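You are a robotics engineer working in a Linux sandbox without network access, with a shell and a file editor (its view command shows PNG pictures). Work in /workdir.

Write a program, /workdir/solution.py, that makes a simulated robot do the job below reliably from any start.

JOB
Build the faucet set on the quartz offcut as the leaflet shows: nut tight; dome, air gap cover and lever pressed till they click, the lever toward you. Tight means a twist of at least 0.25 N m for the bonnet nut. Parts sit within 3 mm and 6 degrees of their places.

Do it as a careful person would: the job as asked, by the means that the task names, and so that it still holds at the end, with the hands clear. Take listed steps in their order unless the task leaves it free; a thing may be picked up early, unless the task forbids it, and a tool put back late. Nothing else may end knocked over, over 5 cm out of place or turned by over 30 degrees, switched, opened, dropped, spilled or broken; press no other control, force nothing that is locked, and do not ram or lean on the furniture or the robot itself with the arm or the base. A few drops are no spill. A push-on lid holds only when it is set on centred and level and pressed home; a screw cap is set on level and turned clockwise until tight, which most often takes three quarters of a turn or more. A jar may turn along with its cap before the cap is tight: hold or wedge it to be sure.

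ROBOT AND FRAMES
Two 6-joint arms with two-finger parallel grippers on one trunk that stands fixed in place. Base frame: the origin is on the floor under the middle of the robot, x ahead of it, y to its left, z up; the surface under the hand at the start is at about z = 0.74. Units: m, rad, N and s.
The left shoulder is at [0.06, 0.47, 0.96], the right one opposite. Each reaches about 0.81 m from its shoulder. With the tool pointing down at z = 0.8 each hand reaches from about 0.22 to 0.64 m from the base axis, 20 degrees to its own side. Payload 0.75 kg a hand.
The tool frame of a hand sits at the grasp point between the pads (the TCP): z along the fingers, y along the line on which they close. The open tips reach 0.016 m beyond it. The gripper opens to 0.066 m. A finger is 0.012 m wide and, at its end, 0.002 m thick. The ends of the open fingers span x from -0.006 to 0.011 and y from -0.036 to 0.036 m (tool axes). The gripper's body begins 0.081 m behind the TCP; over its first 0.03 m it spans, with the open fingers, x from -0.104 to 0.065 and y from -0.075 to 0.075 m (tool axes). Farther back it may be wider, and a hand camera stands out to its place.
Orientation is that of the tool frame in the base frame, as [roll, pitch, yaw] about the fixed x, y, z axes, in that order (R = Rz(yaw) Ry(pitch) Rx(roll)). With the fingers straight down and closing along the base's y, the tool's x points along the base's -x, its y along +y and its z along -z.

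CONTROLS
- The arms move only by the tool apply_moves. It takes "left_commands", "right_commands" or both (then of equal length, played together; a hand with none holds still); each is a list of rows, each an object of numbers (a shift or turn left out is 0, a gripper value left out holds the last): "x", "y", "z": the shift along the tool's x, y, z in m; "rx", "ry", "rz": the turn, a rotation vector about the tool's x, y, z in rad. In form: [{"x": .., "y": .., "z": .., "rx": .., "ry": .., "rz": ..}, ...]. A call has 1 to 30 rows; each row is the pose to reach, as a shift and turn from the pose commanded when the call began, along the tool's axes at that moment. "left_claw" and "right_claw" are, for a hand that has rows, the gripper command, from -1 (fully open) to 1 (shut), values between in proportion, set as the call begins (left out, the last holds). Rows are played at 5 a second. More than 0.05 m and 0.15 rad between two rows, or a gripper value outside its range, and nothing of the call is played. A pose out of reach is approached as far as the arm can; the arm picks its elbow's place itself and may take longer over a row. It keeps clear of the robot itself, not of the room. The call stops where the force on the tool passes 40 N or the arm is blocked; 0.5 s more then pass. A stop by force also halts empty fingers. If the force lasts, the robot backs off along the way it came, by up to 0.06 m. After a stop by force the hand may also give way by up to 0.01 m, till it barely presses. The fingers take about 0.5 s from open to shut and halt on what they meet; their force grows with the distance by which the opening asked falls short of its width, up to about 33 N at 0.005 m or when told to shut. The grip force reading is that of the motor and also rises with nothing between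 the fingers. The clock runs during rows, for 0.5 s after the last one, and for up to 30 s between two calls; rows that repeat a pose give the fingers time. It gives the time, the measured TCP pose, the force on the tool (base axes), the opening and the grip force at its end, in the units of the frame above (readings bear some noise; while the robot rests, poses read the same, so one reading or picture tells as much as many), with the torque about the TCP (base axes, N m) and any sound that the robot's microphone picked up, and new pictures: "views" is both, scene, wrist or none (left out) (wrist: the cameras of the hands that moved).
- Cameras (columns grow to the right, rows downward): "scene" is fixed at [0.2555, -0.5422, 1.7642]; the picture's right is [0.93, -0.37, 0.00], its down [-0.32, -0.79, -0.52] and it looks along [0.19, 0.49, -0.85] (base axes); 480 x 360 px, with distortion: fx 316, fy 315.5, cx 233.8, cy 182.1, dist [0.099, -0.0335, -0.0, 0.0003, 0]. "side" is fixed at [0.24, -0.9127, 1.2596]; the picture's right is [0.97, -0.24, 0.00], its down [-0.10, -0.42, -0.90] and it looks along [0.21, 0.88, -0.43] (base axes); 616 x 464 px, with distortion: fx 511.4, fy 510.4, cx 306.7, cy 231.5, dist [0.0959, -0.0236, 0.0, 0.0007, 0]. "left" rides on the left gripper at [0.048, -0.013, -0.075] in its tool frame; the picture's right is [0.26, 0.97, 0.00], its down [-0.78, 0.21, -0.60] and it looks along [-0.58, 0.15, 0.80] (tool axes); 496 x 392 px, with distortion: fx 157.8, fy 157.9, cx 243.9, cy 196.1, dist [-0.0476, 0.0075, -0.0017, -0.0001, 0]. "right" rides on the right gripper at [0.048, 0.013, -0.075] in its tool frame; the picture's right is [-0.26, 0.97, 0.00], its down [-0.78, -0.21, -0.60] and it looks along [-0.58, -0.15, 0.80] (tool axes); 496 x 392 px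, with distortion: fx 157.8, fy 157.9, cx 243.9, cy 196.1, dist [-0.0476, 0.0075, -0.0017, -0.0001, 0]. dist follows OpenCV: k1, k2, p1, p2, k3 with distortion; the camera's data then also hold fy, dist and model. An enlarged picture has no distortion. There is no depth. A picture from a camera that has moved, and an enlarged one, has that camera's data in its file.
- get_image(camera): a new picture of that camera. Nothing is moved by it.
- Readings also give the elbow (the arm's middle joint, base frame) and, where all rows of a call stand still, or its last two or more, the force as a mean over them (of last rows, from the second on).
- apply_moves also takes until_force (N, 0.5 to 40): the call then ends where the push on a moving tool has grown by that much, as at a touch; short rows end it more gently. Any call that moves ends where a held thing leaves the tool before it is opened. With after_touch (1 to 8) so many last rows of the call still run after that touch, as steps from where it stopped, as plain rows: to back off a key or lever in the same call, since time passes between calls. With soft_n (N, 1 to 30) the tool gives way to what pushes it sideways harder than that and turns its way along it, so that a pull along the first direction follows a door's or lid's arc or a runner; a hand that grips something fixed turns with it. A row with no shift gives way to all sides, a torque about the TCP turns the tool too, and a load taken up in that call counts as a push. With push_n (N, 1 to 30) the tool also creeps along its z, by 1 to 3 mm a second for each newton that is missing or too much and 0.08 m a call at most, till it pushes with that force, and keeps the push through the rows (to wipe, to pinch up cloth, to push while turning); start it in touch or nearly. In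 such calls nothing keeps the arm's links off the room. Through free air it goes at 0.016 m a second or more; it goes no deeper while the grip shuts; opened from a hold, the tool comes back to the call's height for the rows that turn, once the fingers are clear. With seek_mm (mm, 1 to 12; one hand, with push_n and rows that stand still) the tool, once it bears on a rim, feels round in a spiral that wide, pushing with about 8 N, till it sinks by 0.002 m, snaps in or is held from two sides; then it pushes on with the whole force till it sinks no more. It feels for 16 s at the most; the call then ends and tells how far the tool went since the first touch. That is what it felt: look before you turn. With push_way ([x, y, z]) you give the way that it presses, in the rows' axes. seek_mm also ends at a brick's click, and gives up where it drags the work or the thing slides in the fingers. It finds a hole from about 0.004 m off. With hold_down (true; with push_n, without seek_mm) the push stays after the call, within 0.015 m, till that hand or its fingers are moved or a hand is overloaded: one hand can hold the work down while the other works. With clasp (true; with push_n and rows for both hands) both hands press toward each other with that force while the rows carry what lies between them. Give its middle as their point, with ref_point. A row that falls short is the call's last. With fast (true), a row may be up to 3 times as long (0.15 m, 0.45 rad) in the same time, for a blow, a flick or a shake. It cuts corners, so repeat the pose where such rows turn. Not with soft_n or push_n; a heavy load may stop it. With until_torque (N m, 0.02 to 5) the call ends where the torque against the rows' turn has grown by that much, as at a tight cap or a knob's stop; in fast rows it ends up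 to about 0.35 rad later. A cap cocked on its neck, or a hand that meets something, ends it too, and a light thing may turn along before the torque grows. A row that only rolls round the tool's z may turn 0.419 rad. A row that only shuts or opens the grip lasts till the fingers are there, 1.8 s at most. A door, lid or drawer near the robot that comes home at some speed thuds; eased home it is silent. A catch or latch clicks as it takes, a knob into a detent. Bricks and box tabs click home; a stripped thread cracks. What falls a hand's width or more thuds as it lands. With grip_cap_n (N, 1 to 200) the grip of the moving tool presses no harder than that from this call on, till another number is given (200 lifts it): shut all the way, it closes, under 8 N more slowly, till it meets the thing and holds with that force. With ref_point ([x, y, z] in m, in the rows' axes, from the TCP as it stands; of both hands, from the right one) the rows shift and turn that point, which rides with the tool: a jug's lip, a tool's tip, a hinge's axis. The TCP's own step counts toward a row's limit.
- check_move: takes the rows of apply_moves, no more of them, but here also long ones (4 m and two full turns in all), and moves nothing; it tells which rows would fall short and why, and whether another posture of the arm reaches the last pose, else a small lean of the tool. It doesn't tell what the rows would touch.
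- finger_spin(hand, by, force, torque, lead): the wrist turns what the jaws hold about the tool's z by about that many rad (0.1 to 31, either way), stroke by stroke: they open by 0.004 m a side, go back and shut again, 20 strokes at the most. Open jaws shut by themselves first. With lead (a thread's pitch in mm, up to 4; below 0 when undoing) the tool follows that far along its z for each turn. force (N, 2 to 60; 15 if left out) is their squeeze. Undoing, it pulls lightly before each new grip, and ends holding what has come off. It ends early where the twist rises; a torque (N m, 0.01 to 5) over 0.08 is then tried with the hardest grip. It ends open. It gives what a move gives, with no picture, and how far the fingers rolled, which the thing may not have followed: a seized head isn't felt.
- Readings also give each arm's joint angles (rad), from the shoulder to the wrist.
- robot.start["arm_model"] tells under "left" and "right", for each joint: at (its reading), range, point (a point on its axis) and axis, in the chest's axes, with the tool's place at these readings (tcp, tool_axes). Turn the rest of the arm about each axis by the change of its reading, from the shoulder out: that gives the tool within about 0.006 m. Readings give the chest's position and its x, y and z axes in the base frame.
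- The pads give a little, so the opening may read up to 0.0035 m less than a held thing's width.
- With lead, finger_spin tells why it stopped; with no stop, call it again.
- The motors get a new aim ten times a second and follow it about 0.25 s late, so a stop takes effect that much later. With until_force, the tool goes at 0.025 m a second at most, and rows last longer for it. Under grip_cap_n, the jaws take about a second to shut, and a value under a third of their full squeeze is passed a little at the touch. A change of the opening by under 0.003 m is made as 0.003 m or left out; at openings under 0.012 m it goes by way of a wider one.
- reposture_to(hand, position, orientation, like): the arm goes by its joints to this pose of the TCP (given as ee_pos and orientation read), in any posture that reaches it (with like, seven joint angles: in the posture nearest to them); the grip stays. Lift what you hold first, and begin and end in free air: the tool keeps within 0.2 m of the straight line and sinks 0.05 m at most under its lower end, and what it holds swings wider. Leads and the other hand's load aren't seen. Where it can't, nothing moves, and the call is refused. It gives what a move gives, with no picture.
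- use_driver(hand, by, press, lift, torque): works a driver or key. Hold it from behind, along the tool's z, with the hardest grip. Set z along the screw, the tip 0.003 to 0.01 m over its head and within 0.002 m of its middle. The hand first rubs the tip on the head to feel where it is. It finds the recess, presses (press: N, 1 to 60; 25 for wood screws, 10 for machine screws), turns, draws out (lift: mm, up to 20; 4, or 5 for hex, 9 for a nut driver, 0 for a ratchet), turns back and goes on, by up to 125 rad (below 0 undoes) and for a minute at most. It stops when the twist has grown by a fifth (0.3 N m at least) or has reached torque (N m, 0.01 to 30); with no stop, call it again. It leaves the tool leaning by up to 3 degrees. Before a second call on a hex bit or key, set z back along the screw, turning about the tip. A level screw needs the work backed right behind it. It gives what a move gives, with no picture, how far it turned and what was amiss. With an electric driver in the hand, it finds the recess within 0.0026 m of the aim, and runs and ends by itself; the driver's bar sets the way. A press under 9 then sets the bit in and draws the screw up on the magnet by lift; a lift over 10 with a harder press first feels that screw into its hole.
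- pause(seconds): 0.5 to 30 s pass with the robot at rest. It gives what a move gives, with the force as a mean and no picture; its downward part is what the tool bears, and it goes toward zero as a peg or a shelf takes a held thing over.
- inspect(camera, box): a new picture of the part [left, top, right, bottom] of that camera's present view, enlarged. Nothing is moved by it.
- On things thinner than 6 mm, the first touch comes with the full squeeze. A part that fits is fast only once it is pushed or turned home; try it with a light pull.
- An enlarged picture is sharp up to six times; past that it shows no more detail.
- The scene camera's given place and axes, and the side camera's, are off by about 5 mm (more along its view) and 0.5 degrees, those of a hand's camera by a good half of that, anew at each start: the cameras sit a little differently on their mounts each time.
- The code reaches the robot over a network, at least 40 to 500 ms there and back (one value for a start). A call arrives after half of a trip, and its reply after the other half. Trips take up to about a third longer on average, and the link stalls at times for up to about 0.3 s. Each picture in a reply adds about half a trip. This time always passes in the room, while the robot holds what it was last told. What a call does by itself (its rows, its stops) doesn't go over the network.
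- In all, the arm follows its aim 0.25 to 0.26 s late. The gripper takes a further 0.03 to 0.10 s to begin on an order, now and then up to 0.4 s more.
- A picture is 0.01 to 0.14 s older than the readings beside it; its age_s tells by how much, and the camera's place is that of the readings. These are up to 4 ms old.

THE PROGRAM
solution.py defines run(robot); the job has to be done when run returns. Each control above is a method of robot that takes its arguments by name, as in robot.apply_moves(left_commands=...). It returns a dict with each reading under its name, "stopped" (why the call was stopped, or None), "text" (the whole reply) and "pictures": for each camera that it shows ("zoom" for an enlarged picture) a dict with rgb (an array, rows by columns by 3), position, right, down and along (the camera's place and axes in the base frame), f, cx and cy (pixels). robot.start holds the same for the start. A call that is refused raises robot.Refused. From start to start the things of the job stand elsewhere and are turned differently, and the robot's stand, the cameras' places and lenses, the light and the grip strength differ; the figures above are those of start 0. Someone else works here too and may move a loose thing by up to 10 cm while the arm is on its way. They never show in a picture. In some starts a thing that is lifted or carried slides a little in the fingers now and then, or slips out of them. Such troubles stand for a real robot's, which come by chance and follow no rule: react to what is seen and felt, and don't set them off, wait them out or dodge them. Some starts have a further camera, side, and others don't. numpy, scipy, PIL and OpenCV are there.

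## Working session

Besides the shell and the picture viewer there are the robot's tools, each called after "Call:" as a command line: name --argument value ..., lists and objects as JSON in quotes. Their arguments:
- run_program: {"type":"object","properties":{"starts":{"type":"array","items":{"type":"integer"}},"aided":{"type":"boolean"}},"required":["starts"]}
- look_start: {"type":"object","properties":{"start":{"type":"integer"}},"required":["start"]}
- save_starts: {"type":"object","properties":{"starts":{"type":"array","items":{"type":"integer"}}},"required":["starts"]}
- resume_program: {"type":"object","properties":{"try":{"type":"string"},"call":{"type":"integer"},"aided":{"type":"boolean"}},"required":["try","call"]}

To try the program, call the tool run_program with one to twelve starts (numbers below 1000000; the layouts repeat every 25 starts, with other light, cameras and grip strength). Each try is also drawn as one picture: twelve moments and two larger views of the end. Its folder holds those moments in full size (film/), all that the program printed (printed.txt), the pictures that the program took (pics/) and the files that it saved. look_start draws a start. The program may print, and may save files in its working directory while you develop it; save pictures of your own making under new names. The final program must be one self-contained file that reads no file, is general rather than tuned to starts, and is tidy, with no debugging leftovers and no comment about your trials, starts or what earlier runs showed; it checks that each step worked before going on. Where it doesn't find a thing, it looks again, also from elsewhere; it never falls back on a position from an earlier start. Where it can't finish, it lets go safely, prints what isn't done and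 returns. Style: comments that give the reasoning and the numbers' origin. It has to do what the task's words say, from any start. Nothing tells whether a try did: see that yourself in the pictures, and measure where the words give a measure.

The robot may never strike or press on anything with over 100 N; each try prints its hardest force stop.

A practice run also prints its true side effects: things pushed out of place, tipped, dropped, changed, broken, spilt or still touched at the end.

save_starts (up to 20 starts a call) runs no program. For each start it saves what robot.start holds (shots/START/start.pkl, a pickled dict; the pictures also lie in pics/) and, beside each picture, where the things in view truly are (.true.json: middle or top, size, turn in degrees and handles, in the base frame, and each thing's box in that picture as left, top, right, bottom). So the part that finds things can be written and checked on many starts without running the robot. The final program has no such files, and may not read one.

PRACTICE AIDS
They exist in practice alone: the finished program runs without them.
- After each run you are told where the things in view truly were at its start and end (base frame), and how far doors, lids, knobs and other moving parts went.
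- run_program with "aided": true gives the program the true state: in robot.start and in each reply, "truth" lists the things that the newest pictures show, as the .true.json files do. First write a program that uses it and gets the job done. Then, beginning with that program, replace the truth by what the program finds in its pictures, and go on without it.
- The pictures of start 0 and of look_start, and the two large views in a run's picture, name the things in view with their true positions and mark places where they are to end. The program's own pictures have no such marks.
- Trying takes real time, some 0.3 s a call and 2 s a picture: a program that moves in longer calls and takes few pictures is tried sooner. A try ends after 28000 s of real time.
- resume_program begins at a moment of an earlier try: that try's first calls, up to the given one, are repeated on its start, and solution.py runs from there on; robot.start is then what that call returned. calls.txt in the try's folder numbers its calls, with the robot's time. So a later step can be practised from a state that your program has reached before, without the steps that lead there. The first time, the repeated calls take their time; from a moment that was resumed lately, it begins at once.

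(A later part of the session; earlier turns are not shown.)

```bash
cd /workdir; cat src/i_hands.py
```

```text
# ----------------------------------------------------------------------------
# Handling the parts
# ----------------------------------------------------------------------------

# The nut sinks 1.5 mm a turn and is home after four turns.
PITCH, NUT_HOME = 1.5 * MM, 68.3 * MM


class Hands(Eyes):
    def rise(self, arm, height, **options):
        arm.follow(arm.line(moved(arm.tool(), height * upward(arm.tool()))), speed=0.06, rest=1, **options)

    def approach(self, arm, part, grasp):
        """Comes down on a part with open fingers, looking at it twice on the way."""
        def over(height):
            tool = part.T @ grasp.pose
            return moved(tool, height * upward(tool))

        top = max(apply(part.T, part.shape.hull)[:, 2].max(), 0, part.clear * part.on_post(part.T))
        self.travel(arm, arm.joints(over(top + 0.03 - over(0)[2, 3])), WIDEST)
        self.sight(arm, part, 4 * MM)
        arm.follow(arm.line(over(0.022)), speed=0.08, opening=grasp.opening, rest=1)
        if self.sight(arm, part, 2.5 * MM) > 9 * MM:
            raise Trouble(f"the {part.name} has been moved")
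        arm.follow(arm.line(over(0.012)), speed=0.05, rest=1)
        arm.follow(arm.line(over(MM)), speed=0.03, rest=1)
        arm.settle(over(0), 1 * MM)
        note("at grasp", off=difference(arm.tool(), over(0)) * 1000)
        if norm(difference(arm.tool(), over(0))[:3]) > 5 * MM:
            raise Trouble(f"the hand doesn't get to the {part.name}")

    def shut(self, arm, part, grasp, force=200):
        arm.set_grip(0, 4 if force == 200 else 6, grip_cap_n=force)
        note("gripped", width=arm.width * 1000, wanted=grasp.width * 1000, force=arm.reply[arm.side + "_gripper_force"])
        if force == 200:
            self.check_grip(arm, part, grasp)

    def pick(self, arm, part, grasp):
        self.approach(arm, part, grasp)
        self.shut(arm, part, grasp)
        self.held, self.hold, self.grasp, self.holder = part, inverse(arm.tool()) @ part.T, grasp, arm
        arm.follow(arm.line(raised(arm.tool(), part.lift)), speed=0.05, rest=1)

    def release(self, rise):
        arm, part = self.holder, self.held
        part.T, self.held = arm.tool() @ self.hold, None
        arm.set_grip(self.grasp.opening, 2)
        if self.grasp.back and part.on_post(part.T):
            arm.follow(arm.line(arm.tool() @ pose(-self.grasp.back * Z)), speed=0.04, rest=1)
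        self.rise(arm, rise)

    def put(self, site):
        """Sets the held part down for a new grip."""
        arm, part = self.holder, self.held
        self.travel(arm, arm.joints(raised(site @ inverse(self.hold), 0.03)))
        self.sight_held()
        goal = site @ inverse(self.hold)
        goal = raised(goal, max(-1 * MM, 0.5 * MM - self.headroom(arm, goal, self.grasp.opening)))
        arm.follow(arm.line(raised(goal, 6 * MM)), speed=0.05, rest=1)
        for _ in range(3):
            arm.follow([arm.joints(goal)], speed=0.02, rest=1)
            note("put", off=difference(arm.tool(), goal) * 1000)
            if difference(arm.tool(), goal)[2] < 1.8 * MM:
                break
        self.release(0.04)
        part.T = moved(site, (part.T - site)[:3, 3] * [1, 1, 0])

    def insert(self, site):
        """Lowers the held part over its post, presses it and lets go."""
        arm, part, planned, clicks = self.holder, self.held, self.hold, self.holder.clicks

        def at(z, shift=(0, 0, 0), turn=0):
            return moved(raised(site, z - site[2, 3]), shift, turn * Z) @ inverse(self.hold)

        def height():
            return (arm.tool() @ self.hold)[2, 3]

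        def look():
            self.sight_entry()
            if angle_between(self.hold[:3, 2], planned[:3, 2]) > 12 * DEG or norm((self.hold - planned)[:3, 3]) > 8 * MM:
                raise Trouble(f"the {part.name} has shifted in the fingers")

        self.travel(arm, arm.joints(at(part.clear + 12 * MM)))
        look()
        if part.clear > part.entry:
            arm.settle(at(part.clear + 6 * MM), 2 * MM)
            arm.follow(arm.line(at(part.entry + 8 * MM)), speed=0.04, rest=1)
            look()
        arm.settle(at(part.entry + 5 * MM), 1 * MM)
        note("settled", off=difference(arm.tool(), at(part.entry + 5 * MM)) * 1000)

        # The arm is soft (about 3 mm a newton), so a part that catches is pushed only lightly.
        drop = overreach(inverse(self.hold))
        bottom, entered, stalls = site[2, 3] + drop, part.entry - 8 * MM, 0
        rest = np.linspace(entered, bottom + (MM if drop else -2 * MM), 2 + int((entered - bottom) / 0.012))
        for z in np.r_[part.entry, part.entry - 4 * MM, rest]:
            arm.follow([arm.joints(at(z))], speed=0.03, rest=1)
            note("down", z=z * 1000, off=difference(arm.tool(), at(z)) * 1000, F=np.array(arm.reply[arm.side + "_ft_force"]))
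            if z == entered:
                # A part that has caught on one side swings in the fingers instead of stopping them.
                hold = self.hold
                look()
                self.hold = hold
            while height() > max(z + 3.5 * MM, bottom + 5 * MM):
                stalls += 1
                if stalls > 5:
                    raise Trouble(f"the {part.name} jams")
                look()
                here = height()
                arm.settle(at(here + 3 * MM), 1 * MM)
                # Feels for the way in along a circle, a keyed part turning to and fro as well.
                vigour = min(stalls, 3)
                radius, turn = 0.8 * MM * vigour, 3 * DEG * vigour * (part.facing == "keyed")
                circle = [at(here - MM, radius * spin(Z, phase)[0], turn * np.sin(phase)) for phase in np.arange(9) * np.pi / 4]
                arm.follow(arm.joints(np.array([at(here - MM)] + circle)), speed=0.02, force=-2 * vigour * Z)
                arm.follow([arm.joints(at(min(z, height())))], speed=0.03, rest=1)
                note("wiggled", stalls=stalls, before=here * 1000, after=height() * 1000)
        if not drop:
            self.bear_down(arm, np.linspace(0, part.press, 2 + part.press // 7)[1:], clicks)
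        part.fast = bool(part.presses) and arm.clicks > clicks
        self.release(max(0.03, part.clear + 0.02 - arm.tool()[2, 3]))

    @staticmethod
    def bear_down(arm, forces, clicks):
        """Presses ever harder till there is a click, and eases off again."""
        for force in forces:
            if arm.clicks == clicks and not arm.reply["stopped"]:
                arm.bear(arm.q, -force * Z)
                note("press", N=force, z=arm.tool()[2, 3] * 1000, F=np.array(arm.reply[arm.side + "_ft_force"]), w=arm.width * 1000)
        arm.bear(arm.q)

    def press(self, part):
        """Presses on a part's top with the fingertips, harder than a pinch can."""
        arm, grasp, _ = self.sweep(part, part.presses, 0)
        clicks = arm.clicks
        self.approach(arm, part, grasp)
        arm.follow([arm.joints(raised(part.T @ grasp.pose, -6 * MM))], speed=0.02, rest=1)
        self.bear_down(arm, (8, 16, 24, 30, 36, 50), clicks)
        part.fast = arm.clicks > clicks
        self.rise(arm, 0.03)

    @staticmethod
    def arc(arm, part, grasp, start, end):
        """Readings along the way of a grasp as the part turns about its axis."""
        turns = np.linspace(start, end, 2 + int(abs(end - start) / (8 * DEG)))[1:]
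        return arm.joints(part.T @ pose(R=spin(Z, turns)) @ grasp.pose)

    def tighten(self, nut):
        """Screws the nut down by strokes round its axis.

        The slab is loose, and a hand that went on turning a tight nut would
        drag it along. So the strokes are made with a light grip, which slips
        at about 0.2 N m, till the nut sinks no more.
        """
        arm, grasp, turn = self.sweep(nut, nut.handles, -150 * DEG)
        note("sweep", arm=arm.side, turn=turn / DEG, tilt=np.arccos(-grasp.pose[2, 2]) / DEG)
        yaw, before = bearing(nut.T[:3, 0]), np.inf
        self.approach(arm, nut, grasp)
        for _ in range(int(7 * 2 * np.pi / -turn)):
            # Seen from one posture, the height repeats to 0.05 mm.
            self.measure(nut, [arm.look(nut.T[:3, 3], 0.065)])
            nut.T = pose(nut.T[2, 3] * Z, spin(Z, yaw))
            sunk, before = before - nut.T[2, 3], nut.T[2, 3]
            if sunk < 0.5 * PITCH * -turn / (2 * np.pi):
                nut.fast = self.withstands(arm, nut, grasp, turn)
                if nut.fast:
                    break
            arm.settle(nut.T @ grasp.pose, 1.5 * MM)
            self.shut(arm, nut, grasp, 8)
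            for start, end in pairwise(np.linspace(0, turn, 4)):
                arm.follow(self.arc(arm, nut, grasp, start, end), speed=0.13, force=-2 * Z, rest=1)
                # Fingers that slip begin to drag the nut sideways; on a free one they stray 2.5 mm at most.
                if norm((arm.tool() - nut.T @ pose(R=spin(Z, end)) @ grasp.pose)[:2, 3]) > 4 * MM:
                    break
            note("stroke", z=before * 1000, end=end / DEG, M=arm.reply[arm.side + "_moment"][2], off=difference(arm.tool(), nut.T @ pose(R=spin(Z, end)) @ grasp.pose) * 1000)
            arm.follow([arm.q], opening=WIDEST, rest=1)
            arm.follow(self.arc(arm, nut, grasp, end, 0), rest=1)
        self.rise(arm, 0.06)

    def withstands(self, arm, nut, grasp, turn):
        """Twists the nut with the hardest grip, following it as it yields. Returns
        whether the twist read 0.6 N m three times: the 0.25 N m asked for, and
        more than the 0.3 N m of joint friction that turning a free nut reads."""
        # Shoulder and elbow have the most friction: this is done where they needn't move.
        turns = np.linspace(0, turn, 16)
        q = arm.joints(nut.T @ pose(R=spin(Z, turns)) @ grasp.pose)
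        first = turns[np.abs(np.diff(q, axis=0)[:12, 1:3]).sum(1).argmin()]
        arm.follow(self.arc(arm, nut, grasp, 0, first), rest=1)
        arm.settle(nut.T @ pose(R=spin(Z, first)) @ grasp.pose, 1.5 * MM)
        self.shut(arm, nut, grasp)
        start, firm = arm.tool(), 0
        for _ in range(20):
            turned = difference(arm.tool(), start)[5]
            here, ahead = orbit(start, 0 * Z, np.outer([turned, turned - 0.05], Z))
            # The nut has twelve flats, and even this grip slips on a corner: within 30 degrees
            # it meets a flat. Fingers that slip on one side only would roll off the nut.
            if firm == 3 or turned < -33 * DEG or norm(apply(arm.tool(), PINCH) - apply(here, PINCH)) > 3.5 * MM:
                break
            arm.bear(arm.joints(here), twist=-0.9 * Z, way=np.clip((arm.joints(ahead) - arm.joints(here)) / 0.01, -1, 1))
            if arm.reply["stopped"]:
                raise Trouble(arm.reply["stopped"])
            firm += arm.reply[arm.side + "_moment"][2] > 0.6
            note("twist", turned=turned / DEG, M=arm.reply[arm.side + "_moment"][2], w=arm.width * 1000)
        arm.bear(arm.q)
        arm.set_grip(WIDEST, 2)
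        arm.follow(self.arc(arm, nut, grasp, first + turned, 0), rest=1)
        return firm == 3

    def swivel(self, part):
        """Turns a mounted part till its front faces the robot."""
        # Half the tolerance, for its turn and for its middle's place; a little more after each try.
        allowed = min(3 * DEG, 1.5 * MM / abs(part.shape.middle[0]))
        for ease in np.linspace(0, 1.5 * DEG, 6):
            if abs(bearing(part.T[:3, 0])) < allowed + ease:
                return
            arm, grasp, turn = self.sweep(part, part.handles, -part.misturn(bearing(part.T[:3, 0])))
            note("swivel", arm=arm.side, turn=turn / DEG)
            self.approach(arm, part, grasp)
            self.shut(arm, part, grasp, 12)
            arm.follow(self.arc(arm, part, grasp, 0, turn), speed=0.08, rest=1)
            part.T = part.T @ pose(R=spin(Z, turn))
            arm.settle(part.T @ grasp.pose, 1.5 * MM)
            arm.set_grip(grasp.opening, 2)
            self.rise(arm, 0.03)
            self.measure(part)
        raise Trouble(f"the {part.name} doesn't stay turned toward the robot")

    def fasten(self, part):
        """Finishes a part that is on its post. Returns False if it has to be taken off and set on anew."""
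        def within(height):
            return part.T[2, 3] < part.seat[2, 3] + height and part.T[2, 2] > np.cos(5 * DEG)

        self.measure(part)
        if part.shape is NUT and within(2.5 * MM):
            self.tighten(part)
            self.measure(part)
            if not part.fast or part.T[2, 3] > NUT_HOME + 2 * MM:
                raise Trouble("the nut isn't tight")
        for _ in range(2):
            if part.presses and not part.fast and within(8 * MM):
                self.press(part)
                self.measure(part)
        if not (part.fast if part.presses else within(2.5 * MM)):
            return False
        if part.facing == "swivels":
            self.swivel(part)
        part.T = pose(NUT_HOME * Z if part.shape is NUT else part.seat[:3, 3], spin(Z, bearing(part.T[:3, 0])))
        part.mounted = True
        return True

    def recover(self):
        """Takes all force off, and lifts the hands clear of what they were at."""
        for arm in self.arms:
            if not arm.parked:
                arm.follow([arm.q], rest=1, may_stop=True)
                part, rise = self.held if arm is self.holder else None, 0.04
                if part:
                    part.T = arm.tool() @ self.hold
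                    if arm.width > self.grasp.width / 2:
                        self.grasp = self.grasp._replace(width=arm.width)
                        rise = part.lift if part.on_post(part.T) else 0.01
                    else:
                        self.held, part.T = None, part.T if part.on_post(part.T) else dropped(part.shape, part.T)
                elif arm.grip == 0 and arm.width > 2 * MM:
                    arm.set_grip(min(arm.width + 0.014, WIDEST), may_stop=True)
                self.rise(arm, rise, may_stop=True)

    def lay_aside(self):
        """Sets the held part down just as it hangs in the fingers."""
        arm, part = self.holder, self.held
        part.T = arm.tool() @ self.hold
        spots = np.unique([apply(T, part.shape.middle).round(3) for T in self.stagings(part)], axis=0)
        sites = np.array([dropped(part.shape, moved(orbit(part.T, part.middle, yaw * Z), spot - part.middle))
                          for spot in spots for yaw in YAWS])
        tools, cloud = sites @ inverse(self.hold), self.cloud(part)
        tools = raised(tools, np.maximum(-self.headroom(arm, tools), 0))
        tree, cost = cKDTree(cloud), awkwardness(arm.joints(tools)) + 20 * tools[:, 2, 3]
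        for k in np.argsort(cost)[:np.isfinite(cost).sum()]:
            if min(self.room(arm, tools[k], cloud), tree.query(apply(sites[k], part.shape.cloud))[0].min()) > 10 * MM:
                return self.put(sites[k])
        raise Trouble(f"there is no place to put the {part.name} down")

    def mount(self, part, only_aside=False):
        """Brings a part to its seat and fastens it, or only out from under the
        spout's place. Starts over after any trouble."""
        spout, bumped = next(other for other in self.parts if other.shape is SPOUT), False
        shunned, tries, losses, reason = [], 0, 0, f"the {part.name} doesn't go home"
        for _ in range(14):
            try:
                if not self.held:
                    # Whatever went wrong may have swung the spout or shifted the slab.
                    if bumped and spout.mounted and part is not spout:
                        bumped = False
                        self.fasten(spout)
                    if part.T is None or not part.on_post(part.T):
                        self.locate(part)
                    elif self.fasten(part):
                        return
                    if only_aside and not part.overhung(part.T):
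                        return
                    leg = self.plan(part, shunned, part.sure and not only_aside)
                    if leg is None:
                        raise Trouble(f"no grip brings the {part.name} to its seat")
                    shunned.append((leg.arm, part.T @ leg.grasp.pose))
                    self.pick(leg.arm, part, leg.grasp)
                    tries = 0
                self.sight_held()
                # A grip that has failed twice, or on a cartridge whose key wasn't seen, is given up.
                leg = self.plan(part, direct=part.sure and tries < 2 and not only_aside)
                tries += 1
                if leg is None or tries > 4:
                    self.lay_aside()
                elif leg.final:
                    self.insert(leg.site)
                else:
                    self.put(leg.site)
            except (Trouble, self.robot.Refused) as trouble:
                note("TROUBLE", what=trouble)
                reason, losses, bumped = str(trouble), losses + (part.T is None), True
                self.recover()
                if losses > 3:
                    break
        raise Trouble(reason)

    def prepare(self):
        """Calibrates both arms and finds the parts."""
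        left, right = self.arms
        for arm in self.arms:
            arm.assume(pose([0.55, 0, 0.74 - TABLE_TOP * MM]))
            arm.synchronise()
            arm.find_tips()
        self.find_slab(right)
        self.calibrate(right)
        left.assume(right.root @ inverse(right.base))
        self.calibrate(left)
        self.survey()

    def build(self):
        """Mounts the parts in the leaflet's order."""
        for k, part in enumerate(self.parts):
            # What lies where the spout's tube is going to hang would be hard to get at.
            for later in self.parts[k + 1:] if part.shape is SPOUT else ():
                if later.T is not None and later.overhung(later.T):
                    self.mount(later, only_aside=True)
            self.mount(part)
        # Later steps may have brushed against what swivels.
        for part in self.parts:
            if part.facing == "swivels":
                self.mount(part)

    def withdraw(self):
        """Puts down what is held and draws both arms back."""
        for step in [self.lay_aside] * bool(self.held) + [partial(self.travel, arm, PARKED) for arm in self.arms if not arm.parked]:
            try:
                step()
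            except (Trouble, self.robot.Refused) as trouble:
                print("While withdrawing:", trouble)
                self.recover()
```

```bash
cd /workdir; cat src/h_eyes.py src/f_parts.py
```

```text
# ----------------------------------------------------------------------------
# Looking: for the slab, for loose parts, and at a part in or under the hand
# ----------------------------------------------------------------------------

# Places to look at, on one side of the slab (mm); together they take in the
# board and the table round it. The second set lies between the first.
SURVEYS = [(-150, 130), (-150, 380), (120, 400), (130, 190)], [(-200, 20), (-200, 280), (-40, 500), (10, 270), (200, 330)]
# Edge support is 0.36 or more for a right pose of the slab, and 0.32 at most for a wrong one.
SUPPORTED = 0.33
# The evidence for a part in view is 3 to 35, and mostly under 2.5 where there is none.
PLAIN = 2.5


class Eyes(Workplace):
    @staticmethod
    def slab_in(picture, guesses, reach):
        """The best fit of the slab near the guesses: support, pose, information."""
        fits = []
        for T in guesses:
            T, information = fit([picture], SLAB, picture.align(SLAB, T, reach), doubt(0.02, 0.08), (6, 4, 2, 1.2))
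            support, count = picture.support(SLAB, T)
            fits.append((support * ramp(count, 0, 300), T, information))       # a mere corner proves nothing
        return max(fits, key=lambda f: f[0])

    @staticmethod
    def misviews(picture, T):
        """Before calibration the camera may be rolled by 6 degrees, and 20 mm too near or far."""
        along = picture.T[:3, 2]
        return [moved(T, depth * along, roll * along) for roll in (0, -0.05, 0.05, -0.1, 0.1) for depth in (0, -0.02, 0.02)]

    def find_slab(self, arm):
        """Looks over the table for the brass body with the slab's outline round it."""
        for y in 0, -0.2, 0.2:
            arm.assume(pose([0.55, y, 0.74 - TABLE_TOP * MM]))       # the table is at 0.74 m
            self.travel(arm, next(self.viewpoints(arm, 0 * Z, (0.45, 0.38))))
            picture = arm.look(0 * Z, 0.26)
            _, _, sizes, middles = cv2.connectedComponentsWithStats((picture.colours[BRASS] > 0.5).astype(np.uint8))
            places = picture.at_height(middles[1 + np.argsort(-sizes[1:, cv2.CC_STAT_AREA])], 0.04) - 0.04 * Z
            for place in places[norm(places) < 0.25][:4]:
                support, T, information = self.slab_in(picture, self.misviews(picture, pose(place)), 20)
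                note("find slab", picture, [(SLAB, T)], support=support, off=difference(T, IDENTITY) * 1000)
                if support > SUPPORTED:
                    arm.learn(picture, T, information)
                    return
        raise Trouble("the quartz offcut isn't to be seen")

    def calibrate(self, arm):
        """Ties the arm's readings to the slab, by pictures from postures far apart."""
        choices = np.array(list(self.viewpoints(arm, 0.02 * Z, (0.24, 0.32, 0.4))))
        choices = choices[arm.tool(choices)[:, 2, 3] > 0.11]
        q, visited = choices[0], []
        for _ in range(10):
            self.travel(arm, q)
            picture = arm.look(0.02 * Z, 0.15)
            guesses = self.misviews(picture, IDENTITY)
            support, T, information = self.slab_in(picture, *((guesses, 50) if len(arm.sightings) < 4 else (guesses[:3], 14)))
            note("calibrate", picture, [(SLAB, T)], support=support, off=difference(T, IDENTITY) * 1000)
            if support > SUPPORTED:
                arm.learn(picture, T, information)
            if len(arm.sightings) == 7:
                return
            visited.append(q)
            q = choices[norm((choices[:, None] - visited) * [2, 2, 1, 1, 1, 0.5]).min(1).argmax()]
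        raise Trouble(f"the {arm.side} camera doesn't make out the slab")

    def views(self, point, radius, distances, slants=(0, 20, 40)):
        """Pictures of a point from ever new directions, the steepest first."""
        for arm in sorted(self.arms, key=lambda arm: norm(arm.base[:3, 3] - point) + 0.08 * arm.parked):
            choices = np.array(list(self.viewpoints(arm, point, distances, slants))).reshape(-1, 6)
            ways = unit(arm.camera(choices)[:, :3, 3] - point)
            merit, novelty = 0.3 * ways[:, 2] - np.linspace(0, 0.1, len(ways)), np.full(len(ways), 0.6)
            while len(ways) and novelty.max() > 0.15:
                k = np.argmax(merit + novelty)
                self.travel(arm, choices[k], WIDEST)
                yield arm.look(point, radius)
                novelty = np.minimum(novelty, angle_between(ways, ways[k]))

    def identify(self, pictures, sought):
        """Updates the poses of the parts sought from pictures. Returns those not found."""
        if not pictures:
            return sought
        known = [(SLAB, IDENTITY)] + [(p.shape, p.T) for p in self.parts if p.T is not None and p not in sought]
        for picture in pictures:
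            picture.scene = picture.scene[:1] + known
            picture.claim(picture.scene)
        if len(self.leaflet) > 1:
            self.leaflet = [(LEAFLET, leaflet_place(pictures))]
        for picture in pictures:
            picture.claim(self.leaflet)
            picture.scene += self.leaflet + [(STANDS, IDENTITY)]
        missing, shapes = list(sought), [p.shape for p in sought]
        # Either kind of ring passes for the other unless both are tried.
        if any(ring in shapes for ring in RINGS):
            shapes += {p.shape for p in self.parts if p.shape in RINGS and p.shape not in shapes and not p.mounted}
        for shape, T in recognise(pictures, shapes, [(p.shape, p.T) for p in sought if p.T is not None]):
            matches = [p for p in missing if p.shape is shape]
            if matches:
                part = min(matches, key=lambda p: 1 if p.T is None else norm((p.T - T)[:3, 3]))
                part.T, part.sure = T, shape is not CARTRIDGE or key_shown(pictures, T)[1] > 10
                missing.remove(part)
            if not missing:
                break
        for picture in pictures: note("identify", picture, [(p.shape, p.T) for p in sought if p not in missing], missing=[p.name for p in missing])
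        return missing

    def survey(self):
        """Looks all over the board for the loose parts. Those not found have no pose afterward."""
        missing = [part for part in self.parts if not part.mounted]
        for places in SURVEYS:
            sides = (1, -1) if self.arms[1].parked else (-1, 1)
            points = [np.array([x, side * y, -45]) * MM for side in sides for x, y in places]
            missing = self.identify([p for point in points for p in islice(self.views(point, 0.16, (0.4, 0.34)), 2)], missing)
            for part in missing:
                part.T = None
            if not missing:
                return

    def locate(self, part):
        """Finds a loose part's exact pose: where it was, else round there, else anywhere."""
        def closely():
            views = self.views(part.middle, part.shape.radius + 0.04, (0.26, 0.32))
            if self.identify(list(islice(views, 2)), [part]):
                return False
            # The cartridge's key may face away, and its square stem leaves four ways for it to be turned.
            for _ in range(3):
                if not part.sure:
                    self.identify(list(islice(views, 1)), [part])
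            return True

        if part.T is not None:
            if closely():
                return
            near = [p for p in self.parts if not p.mounted and (p.T is None or norm(p.middle - part.middle) < 0.1)]
            pictures = list(islice(self.views(part.middle, 0.13 + part.shape.radius, (0.4, 0.34)), 2))
            if part not in self.identify(pictures, near) and closely():
                return
        self.survey()
        if part.T is None:
            raise Trouble(f"the {part.name} isn't to be found")
        closely()

    def sight(self, arm, part, spread):
        """Refines a resting part's pose from just above it. Returns how far off it was."""
        middle = part.middle
        picture = arm.look(middle, part.shape.radius + 4 * spread)
        picture.scene += self.scene(part)
        prior = doubt_about(pose(middle), part.T, [spread, spread, 1.5 * MM], [0.03, 0.03, 0.06])
        T, evidence = hunt([picture], part.shape, part.T, prior, orbit(part.T, middle, fanned(0.05, 0.15, 9)[:, None] * Z),
                           (4 * spread, 4 * spread, 1.5 * MM))
        note("sight " + part.name, picture, [(part.shape, T), (part.shape, part.T)], ev=evidence, like=likeness([picture], part.shape, T), off=difference(T, part.T) * 1000)
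        if evidence < PLAIN or likeness([picture], part.shape, T) < 0.65:
            raise Trouble(f"the {part.name} isn't where it was")
        part.T = T
        return norm(part.middle - middle)

    def sight_held(self, picture=None):
        """Refines the held part's pose in the hand, in which it may have slid or swung."""
        part, arm = self.held, self.holder
        self.check_grip(arm, part, self.grasp)
        picture = picture or arm.look(apply(arm.tool() @ self.hold, part.shape.middle), part.shape.radius + 0.015)
        picture.scene += self.scene(part)
        tool = arm.tool()
        expected, pinch = tool @ self.hold, tool @ pose(PINCH)
        # The fingers centre a part; it is freest to turn about the line on which they close.
        prior = doubt_about(pinch, expected, [1.5 * MM, 0.8 * MM, 1.5 * MM], [0.02, 0.03, 0.02])
        poses = orbit(expected, pinch[:3, 3], fanned(0.06, 0.9, 41)[:, None] * tool[:3, 1])
        T, evidence = hunt([picture], part.shape, expected, prior, poses, (10 * MM, 3 * MM, 10 * MM), tool[:3, :3])
        note("held " + part.name, picture, [(part.shape, T), (part.shape, expected)], ev=evidence, off=difference(inverse(tool) @ T, self.hold) * 1000, w=arm.width * 1000)
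        self.hold = inverse(tool) @ T

    @staticmethod
    def check_grip(arm, part, grasp):
        # The pads give by up to 3.5 mm; a narrower grip has caught only a rim.
        if not -3.9 * MM < arm.width - grasp.width < 3 * MM:
            raise Trouble(f"the {part.name} isn't properly between the fingers")

    def anchor(self, picture, part, T):
        """Ties a picture of a part at T to the slab in it.

        The slab is loose and may have slid, and the calibration leaves about
        1 mm. So the frame is moved, level, to where the part's seat seems to be.
        """
        built = Assembly(SLAB, [(p.shape, p.T) for p in self.parts if p.mounted and p is not part])
        hand, tool = picture.scene[0]
        picture.scene = [(hand, tool), (part.shape, T)]
        slab, evidence = hunt([picture], built, IDENTITY, doubt([MM, MM, 0.7 * MM], [0.003, 0.003, 0.004]),
                              pose(R=spin(Z, fanned(0.02, 0.15, 9))), (20 * MM, 20 * MM, 0), loyalty=1)
        note("seat " + part.name, picture, [(SLAB, slab), (part.shape, T)], ev=evidence, slab=difference(slab, IDENTITY) * 1000)
        picture.T = inverse(slab) @ picture.T
        picture.scene = [(hand, inverse(slab) @ tool)] + built.members
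        entry = np.r_[part.seat[:2, 3], part.entry]
        level = pose((apply(slab, entry) - entry) * [1, 1, 0]) @ orbit(IDENTITY, entry, rotvec(slab) * Z)
        for arm in self.arms:
            arm.reframe(level)
        for other in self.parts:
            if other.T is not None and not other.on_post(other.T):
                other.T = inverse(level) @ other.T
        return picture

    def sight_entry(self):
        """Looks at the held part and its seat together."""
        part, arm = self.held, self.holder
        picture = arm.look((arm.tool() @ self.hold)[:3, 3], np.clip(2 * part.shape.radius, 0.065, 0.11))
        self.sight_held(picture)
        self.anchor(picture, part, arm.tool() @ self.hold)

    def measure(self, part, pictures=None):
        """Finds how high a part is on its post and how it is turned, from the
        pictures given or from two sides. A loose one that isn't there has no pose afterward."""
        if pictures is None:
            radius = part.shape.radius + 0.04
            pictures = islice(self.views(part.middle, radius, 0.16 + radius * np.array([0.5, 1]), (35, 55)), 2)
        pictures = [self.anchor(picture, part, part.T) for picture in pictures]
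        low, high = part.seat[2, 3] - 0.008, part.entry + 0.005
        turns = bearing(part.T[:3, 0]) + (fanned(0.15, 1.5, 49) if part.facing else np.zeros(1))
        expected = pose(np.r_[part.seat[:2, 3], part.T[2, 3]], spin(Z, bearing(part.T[:3, 0])))
        poses = pose(np.r_[part.seat[:2, 3], (low + high) / 2], spin(Z, turns))
        T, evidence = hunt(pictures, part.shape, expected, doubt([0.7 * MM, 0.7 * MM, 2 * MM], [0.02, 0.02, 0.06]), poses,
                           (0, 0, (high - low) / 2))
        if part.shape is PUMP:
            T = nozzle_turned(pictures, T)
        for picture in pictures: note("mounted " + part.name, picture, [(part.shape, T)], ev=evidence, T=difference(T, pose(part.seat[:3, 3] * [1, 1, 0])) * [1000, 1000, 1000, 1 / DEG, 1 / DEG, 1 / DEG])
        if evidence < PLAIN:
            part.T = part.T if part.mounted else None
            raise Trouble(f"the {part.name} doesn't show on its post")
        part.T = T


# ----------------------------------------------------------------------------
# The parts: where they go and how they can be held
# ----------------------------------------------------------------------------

YAWS = np.arange(-165, 181, 15) * DEG
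TILTS = np.array([-45, -30, -15, 0, 12, 22, 30, 37, 44, 51, 58, 70, 90, 110]) * DEG
SPOUT_FROM_ABOVE = cKDTree(SPOUT.cloud[:, :2])
TIP_CORNERS = np.array([(x, 0, FINGER_CUTS[0][0]) for x in FINGER_CUTS[0][1]]) * MM

# A way to hold a part: the tool's pose in the part's frame, the spot between
# the fingers that is put on the part, the widths shut and open, a cost, whether
# it is firm enough to fit the part with, and how far a finger under an overhang
# (the pump's nozzle) has to be drawn back before the open hand can rise.
Grasp = namedtuple("Grasp", "pose pad width opening cost firm back")
# A round stretch of a part that the fingers can close on.
Band = namedtuple("Band", "centre axis radius")


def floor(points):
    """The height of the board or the table under each point."""
    x, y = points[..., 0] / MM, points[..., 1] / MM
    on_board = (x > BOARD_X[0]) & (x < BOARD_X[1]) & (y > BOARD_Y[0]) & (y < BOARD_Y[1])
    return np.where(on_board, BOARD_TOP, TABLE_TOP) * MM


def raised(T, height):
    return moved(T, np.asarray(height)[..., None] * Z)


def overreach(poses):
    """How high a part has to be let go for the fingertips to stay 1 mm above its seat."""
    lowest = (poses[..., 2, :3] @ TIP_CORNERS.T).min(-1) + poses[..., 2, 3]
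    return np.where(lowest < -0.1 * MM, MM - lowest, 0)


def band(centre, axis, radius):
    return Band(np.array(centre) * MM, unit(axis), radius * MM)


def upward(R, up=Z):
    """The way up along which fingers with the axes R leave a part without rubbing on it."""
    return unit(up - (up @ R[:3, 1]) * R[:3, 1])


def grasps_on(shape, band, R, pad, cost, firm=True, spare=16, up=Z):
    """The grasp with the tool's axes R on a band, as a list: empty if the hand,
    open or shut, would touch another bit of the part."""
    G, width = pose(band.centre - R @ pad, R), round(2 * band.radius / MM)
    opening = min(width + spare, round(WIDEST / MM))
    rest = shape.cloud[norm(np.cross(shape.cloud - band.centre, band.axis)) > band.radius + 0.8 * MM]
    room = min(gap(palm(1).solids + palm(-1).solids, G, shape.cloud, 6 * MM),
               *(gap(fingers(w).solids, G, rest, 6 * MM) for w in (width, opening)))
    shadow = (rest[::3] - np.arange(8, 70, 8)[:, None, None] * MM * upward(R, up)).reshape(-1, 3)
    for back in np.arange(0, 50, 10) * MM if room > 1.5 * MM else ():
        if gap(fingers(opening).solids, G @ pose(-back * Z), shadow, 6 * MM) > 0.8 * room:
            return [Grasp(G, pad, 2 * band.radius, opening * MM, cost + 1 - room / (6 * MM), firm, back)]
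    return []


class Part:
    """A loose part. Lengths are given in mm.

    seat: its origin's place in the finished set.
    entry, clear: the heights of its origin at which it meets what it fits on,
        and at which it passes over everything there.
    holds: bands round its axis, as (height, radius, how far the fingertips may
        reach below the part's bottom).
    limbs: further bands, good enough to carry or turn it by.
    facing: "keyed" if it goes on one way round only, "swivels" if it can be
        turned afterward; a round part has none.
    press: the push (N) that the hand gives it before letting go.
    top: for a part that clicks, its top's height and the opening with which
        both fingertips land on that top.
    weight, centre: about what it weighs (N), and where.
    """

    def __init__(self, name, shape, seat, entry, holds, clear=None, limbs=(), facing=None, press=4, top=None, weight=0,
                 centre=(0, 0, 0)):
        self.name, self.shape, self.facing, self.press = name, shape, facing, press
        self.seat, self.entry, self.clear = pose(np.array(seat) * MM), entry * MM, (clear or entry) * MM
        self.weight, self.centre = weight, np.array(centre) * MM
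        self.bands = [band((0, 0, height), Z, radius) for height, radius, _ in holds] + list(limbs)
        # Its pose; whether that is certain; whether it has clicked or is tight; whether it is finished.
        self.T, self.sure, self.fast, self.mounted = None, False, False, False

        self.grasps = []
        for hold, (height, _, under) in zip(self.bands, holds):
            for tilt in TILTS:
                # The grip's middle lies between the fingertip's lowest corner
                # and the pad's middle, as far up as the room below allows.
                corner = TIP_CORNERS[0] + ramp(tilt, -0.1, 0.1) * (TIP_CORNERS[1] - TIP_CORNERS[0])
                depth = (corner - PAD) @ [np.sin(tilt), 0, np.cos(tilt)]
                share = min(1, (height + under) * MM / max(depth, 1e-6))
                for R in pointing(YAWS, tilt):
                    self.grasps += grasps_on(shape, hold, R, corner + share * (PAD - corner), 0.6 * (1 - share) + 0.4 * (tilt < 0))
        # Once mounted, the spout is best turned by the far end of its tube.
        self.handles = [grasp for yaw in (0, np.pi) for R in pointing(yaw, TILTS) if shape is SPOUT
                        for grasp in grasps_on(shape, limbs[-1], R, PAD, -0.5, spare=24)]
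        self.handles = [grasp for grasp in self.grasps + self.handles if not grasp.back]
        self.presses = [grasp for tilt in TILTS[5:10] for R in pointing(YAWS, tilt) if top
                        for grasp in grasps_on(shape, band((0, 0, top[0] + 4), Z, top[1] / 2), R, TIP_CORNERS[1], 0, spare=0)]

    @property
    def middle(self):
        return apply(self.T, self.shape.middle)

    @property
    def lift(self):
        """How far it has to rise to be off any stand that it may be on."""
        if self.on_post(self.T):
            return max(self.clear + 12 * MM - self.T[2, 3], 0.01)
        return 0.05 if self.shape is SPOUT else 0.03

    def on_post(self, T):
        """Whether, at the pose T, it is upright over its seat."""
        return norm((T - self.seat)[:2, 3]) < 8 * MM and T[2, 2] > np.cos(20 * DEG) and T[2, 3] > self.seat[2, 3] - 0.012

    def overhung(self, T):
        """Whether, at the pose T, it lies under the mounted spout, or too near that for a finger."""
        return self.shape is not SPOUT and SPOUT_FROM_ABOVE.query(apply(T, self.shape.hull)[:, :2])[0].min() < 20 * MM

    def misturn(self, yaw):
        """How far it has to be turned back from a yaw. The pump's nozzle can't swing past the faucet."""
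        return wrap(yaw - np.pi / 2) + np.pi / 2 if self.shape is PUMP else yaw

    def rests(self):
        """The ways it stands or lies by itself on a flat top: poses over the origin."""
        turns = {SPOUT: [rot(-15.2 * DEG * Y)], PUMP: [rot(side * 98 * DEG * X) for side in (1, -1)]}.get(self.shape, [np.eye(3)])
        # One that has toppled may also stay on its side, with the tip of its tube or handle on the top.
        if self.shape in (CARTRIDGE, COVER) and self.T[2, 2] < 0.5:
            turns.append(rot(swing(self.T[:3, 2], self.T[:3, 2] * [1, 1, 0])) @ self.T[:3, :3])
        if self.shape in (SPOUT, LEVER) and self.T[2, 2] < 0.5:
            turns += [rot(-6 * DEG * Y) @ rot(side * 90 * DEG * X) for side in (1, -1)]
        return [pose(-np.r_[(R @ self.shape.middle)[:2], (self.shape.hull @ R[2]).min()], R) for R in turns]


def kit():
    """The parts in the leaflet's order."""
    thin = [(2, 27, 4), (2, 27, 0)]
    tube = [band((x, 0, 11.1 - 0.37 * x), (1, 0, -0.37), 10) for x in (-55, -68, -82, -145)]
    handle = [band((x, 0, 15.5 - 0.16 * x), (1, 0, -0.16), 8.1) for x in (-35, -55, -75)]
    return [
        Part("base ring", BASE_RING, (0, 0, 0), 76, [(4, 29, 3), (4, 29, -0.5)]),
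        Part("lower bearing ring", BEARING_RING, (0, 0, 9.8), 76, thin),
        Part("spout", SPOUT, (0, 0, 13.8), 76, [(45, 27, 0)], limbs=tube, facing="swivels", press=15, weight=2,
             centre=(-65, 0, 38)),
        Part("upper bearing ring", BEARING_RING, (0, 0, 61.8), 76, thin),
        Part("cartridge", CARTRIDGE, (0, 0, 51), 76, [(49, 12.45, 0), (28, 17.35, 0)], facing="keyed", press=12,
             limbs=[band((0, 0, 7), Z, 17.35)], weight=0.4, centre=(0, 0, 28)),
        Part("nut", NUT, (0, 0, 74), 86, [(16, 26.35, 0)], clear=124),
        Part("dome", DOME, (0, 0, 90.5), 106, [(6, 26.2, -1)], clear=124, press=24, top=(14, 33)),
        Part("lever", LEVER, (0, 0, 105), 124, [(16, 19.5, -2)], limbs=handle, facing="keyed", press=24, top=(24.6, 16),
             weight=0.8, centre=(-18, 0, 17)),
        Part("air gap cover", COVER, (0, SIDE, 1.5), 42, [(40, 22.5, 0), (30, 22.5, 0)], press=24, top=(52, 16),
             limbs=[band((0, 0, 18), Z, 22.5)], weight=0.5, centre=(0, 0, 30)),
        Part("soap pump", PUMP, (0, -SIDE, -30.5), 14, [(84, 12.9, 0), (55, 12.9, 0)], limbs=[band((0, 0, 35), Z, 5.6)],
             facing="swivels", press=10, weight=0.5, centre=(-3, 0, 62))]
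```

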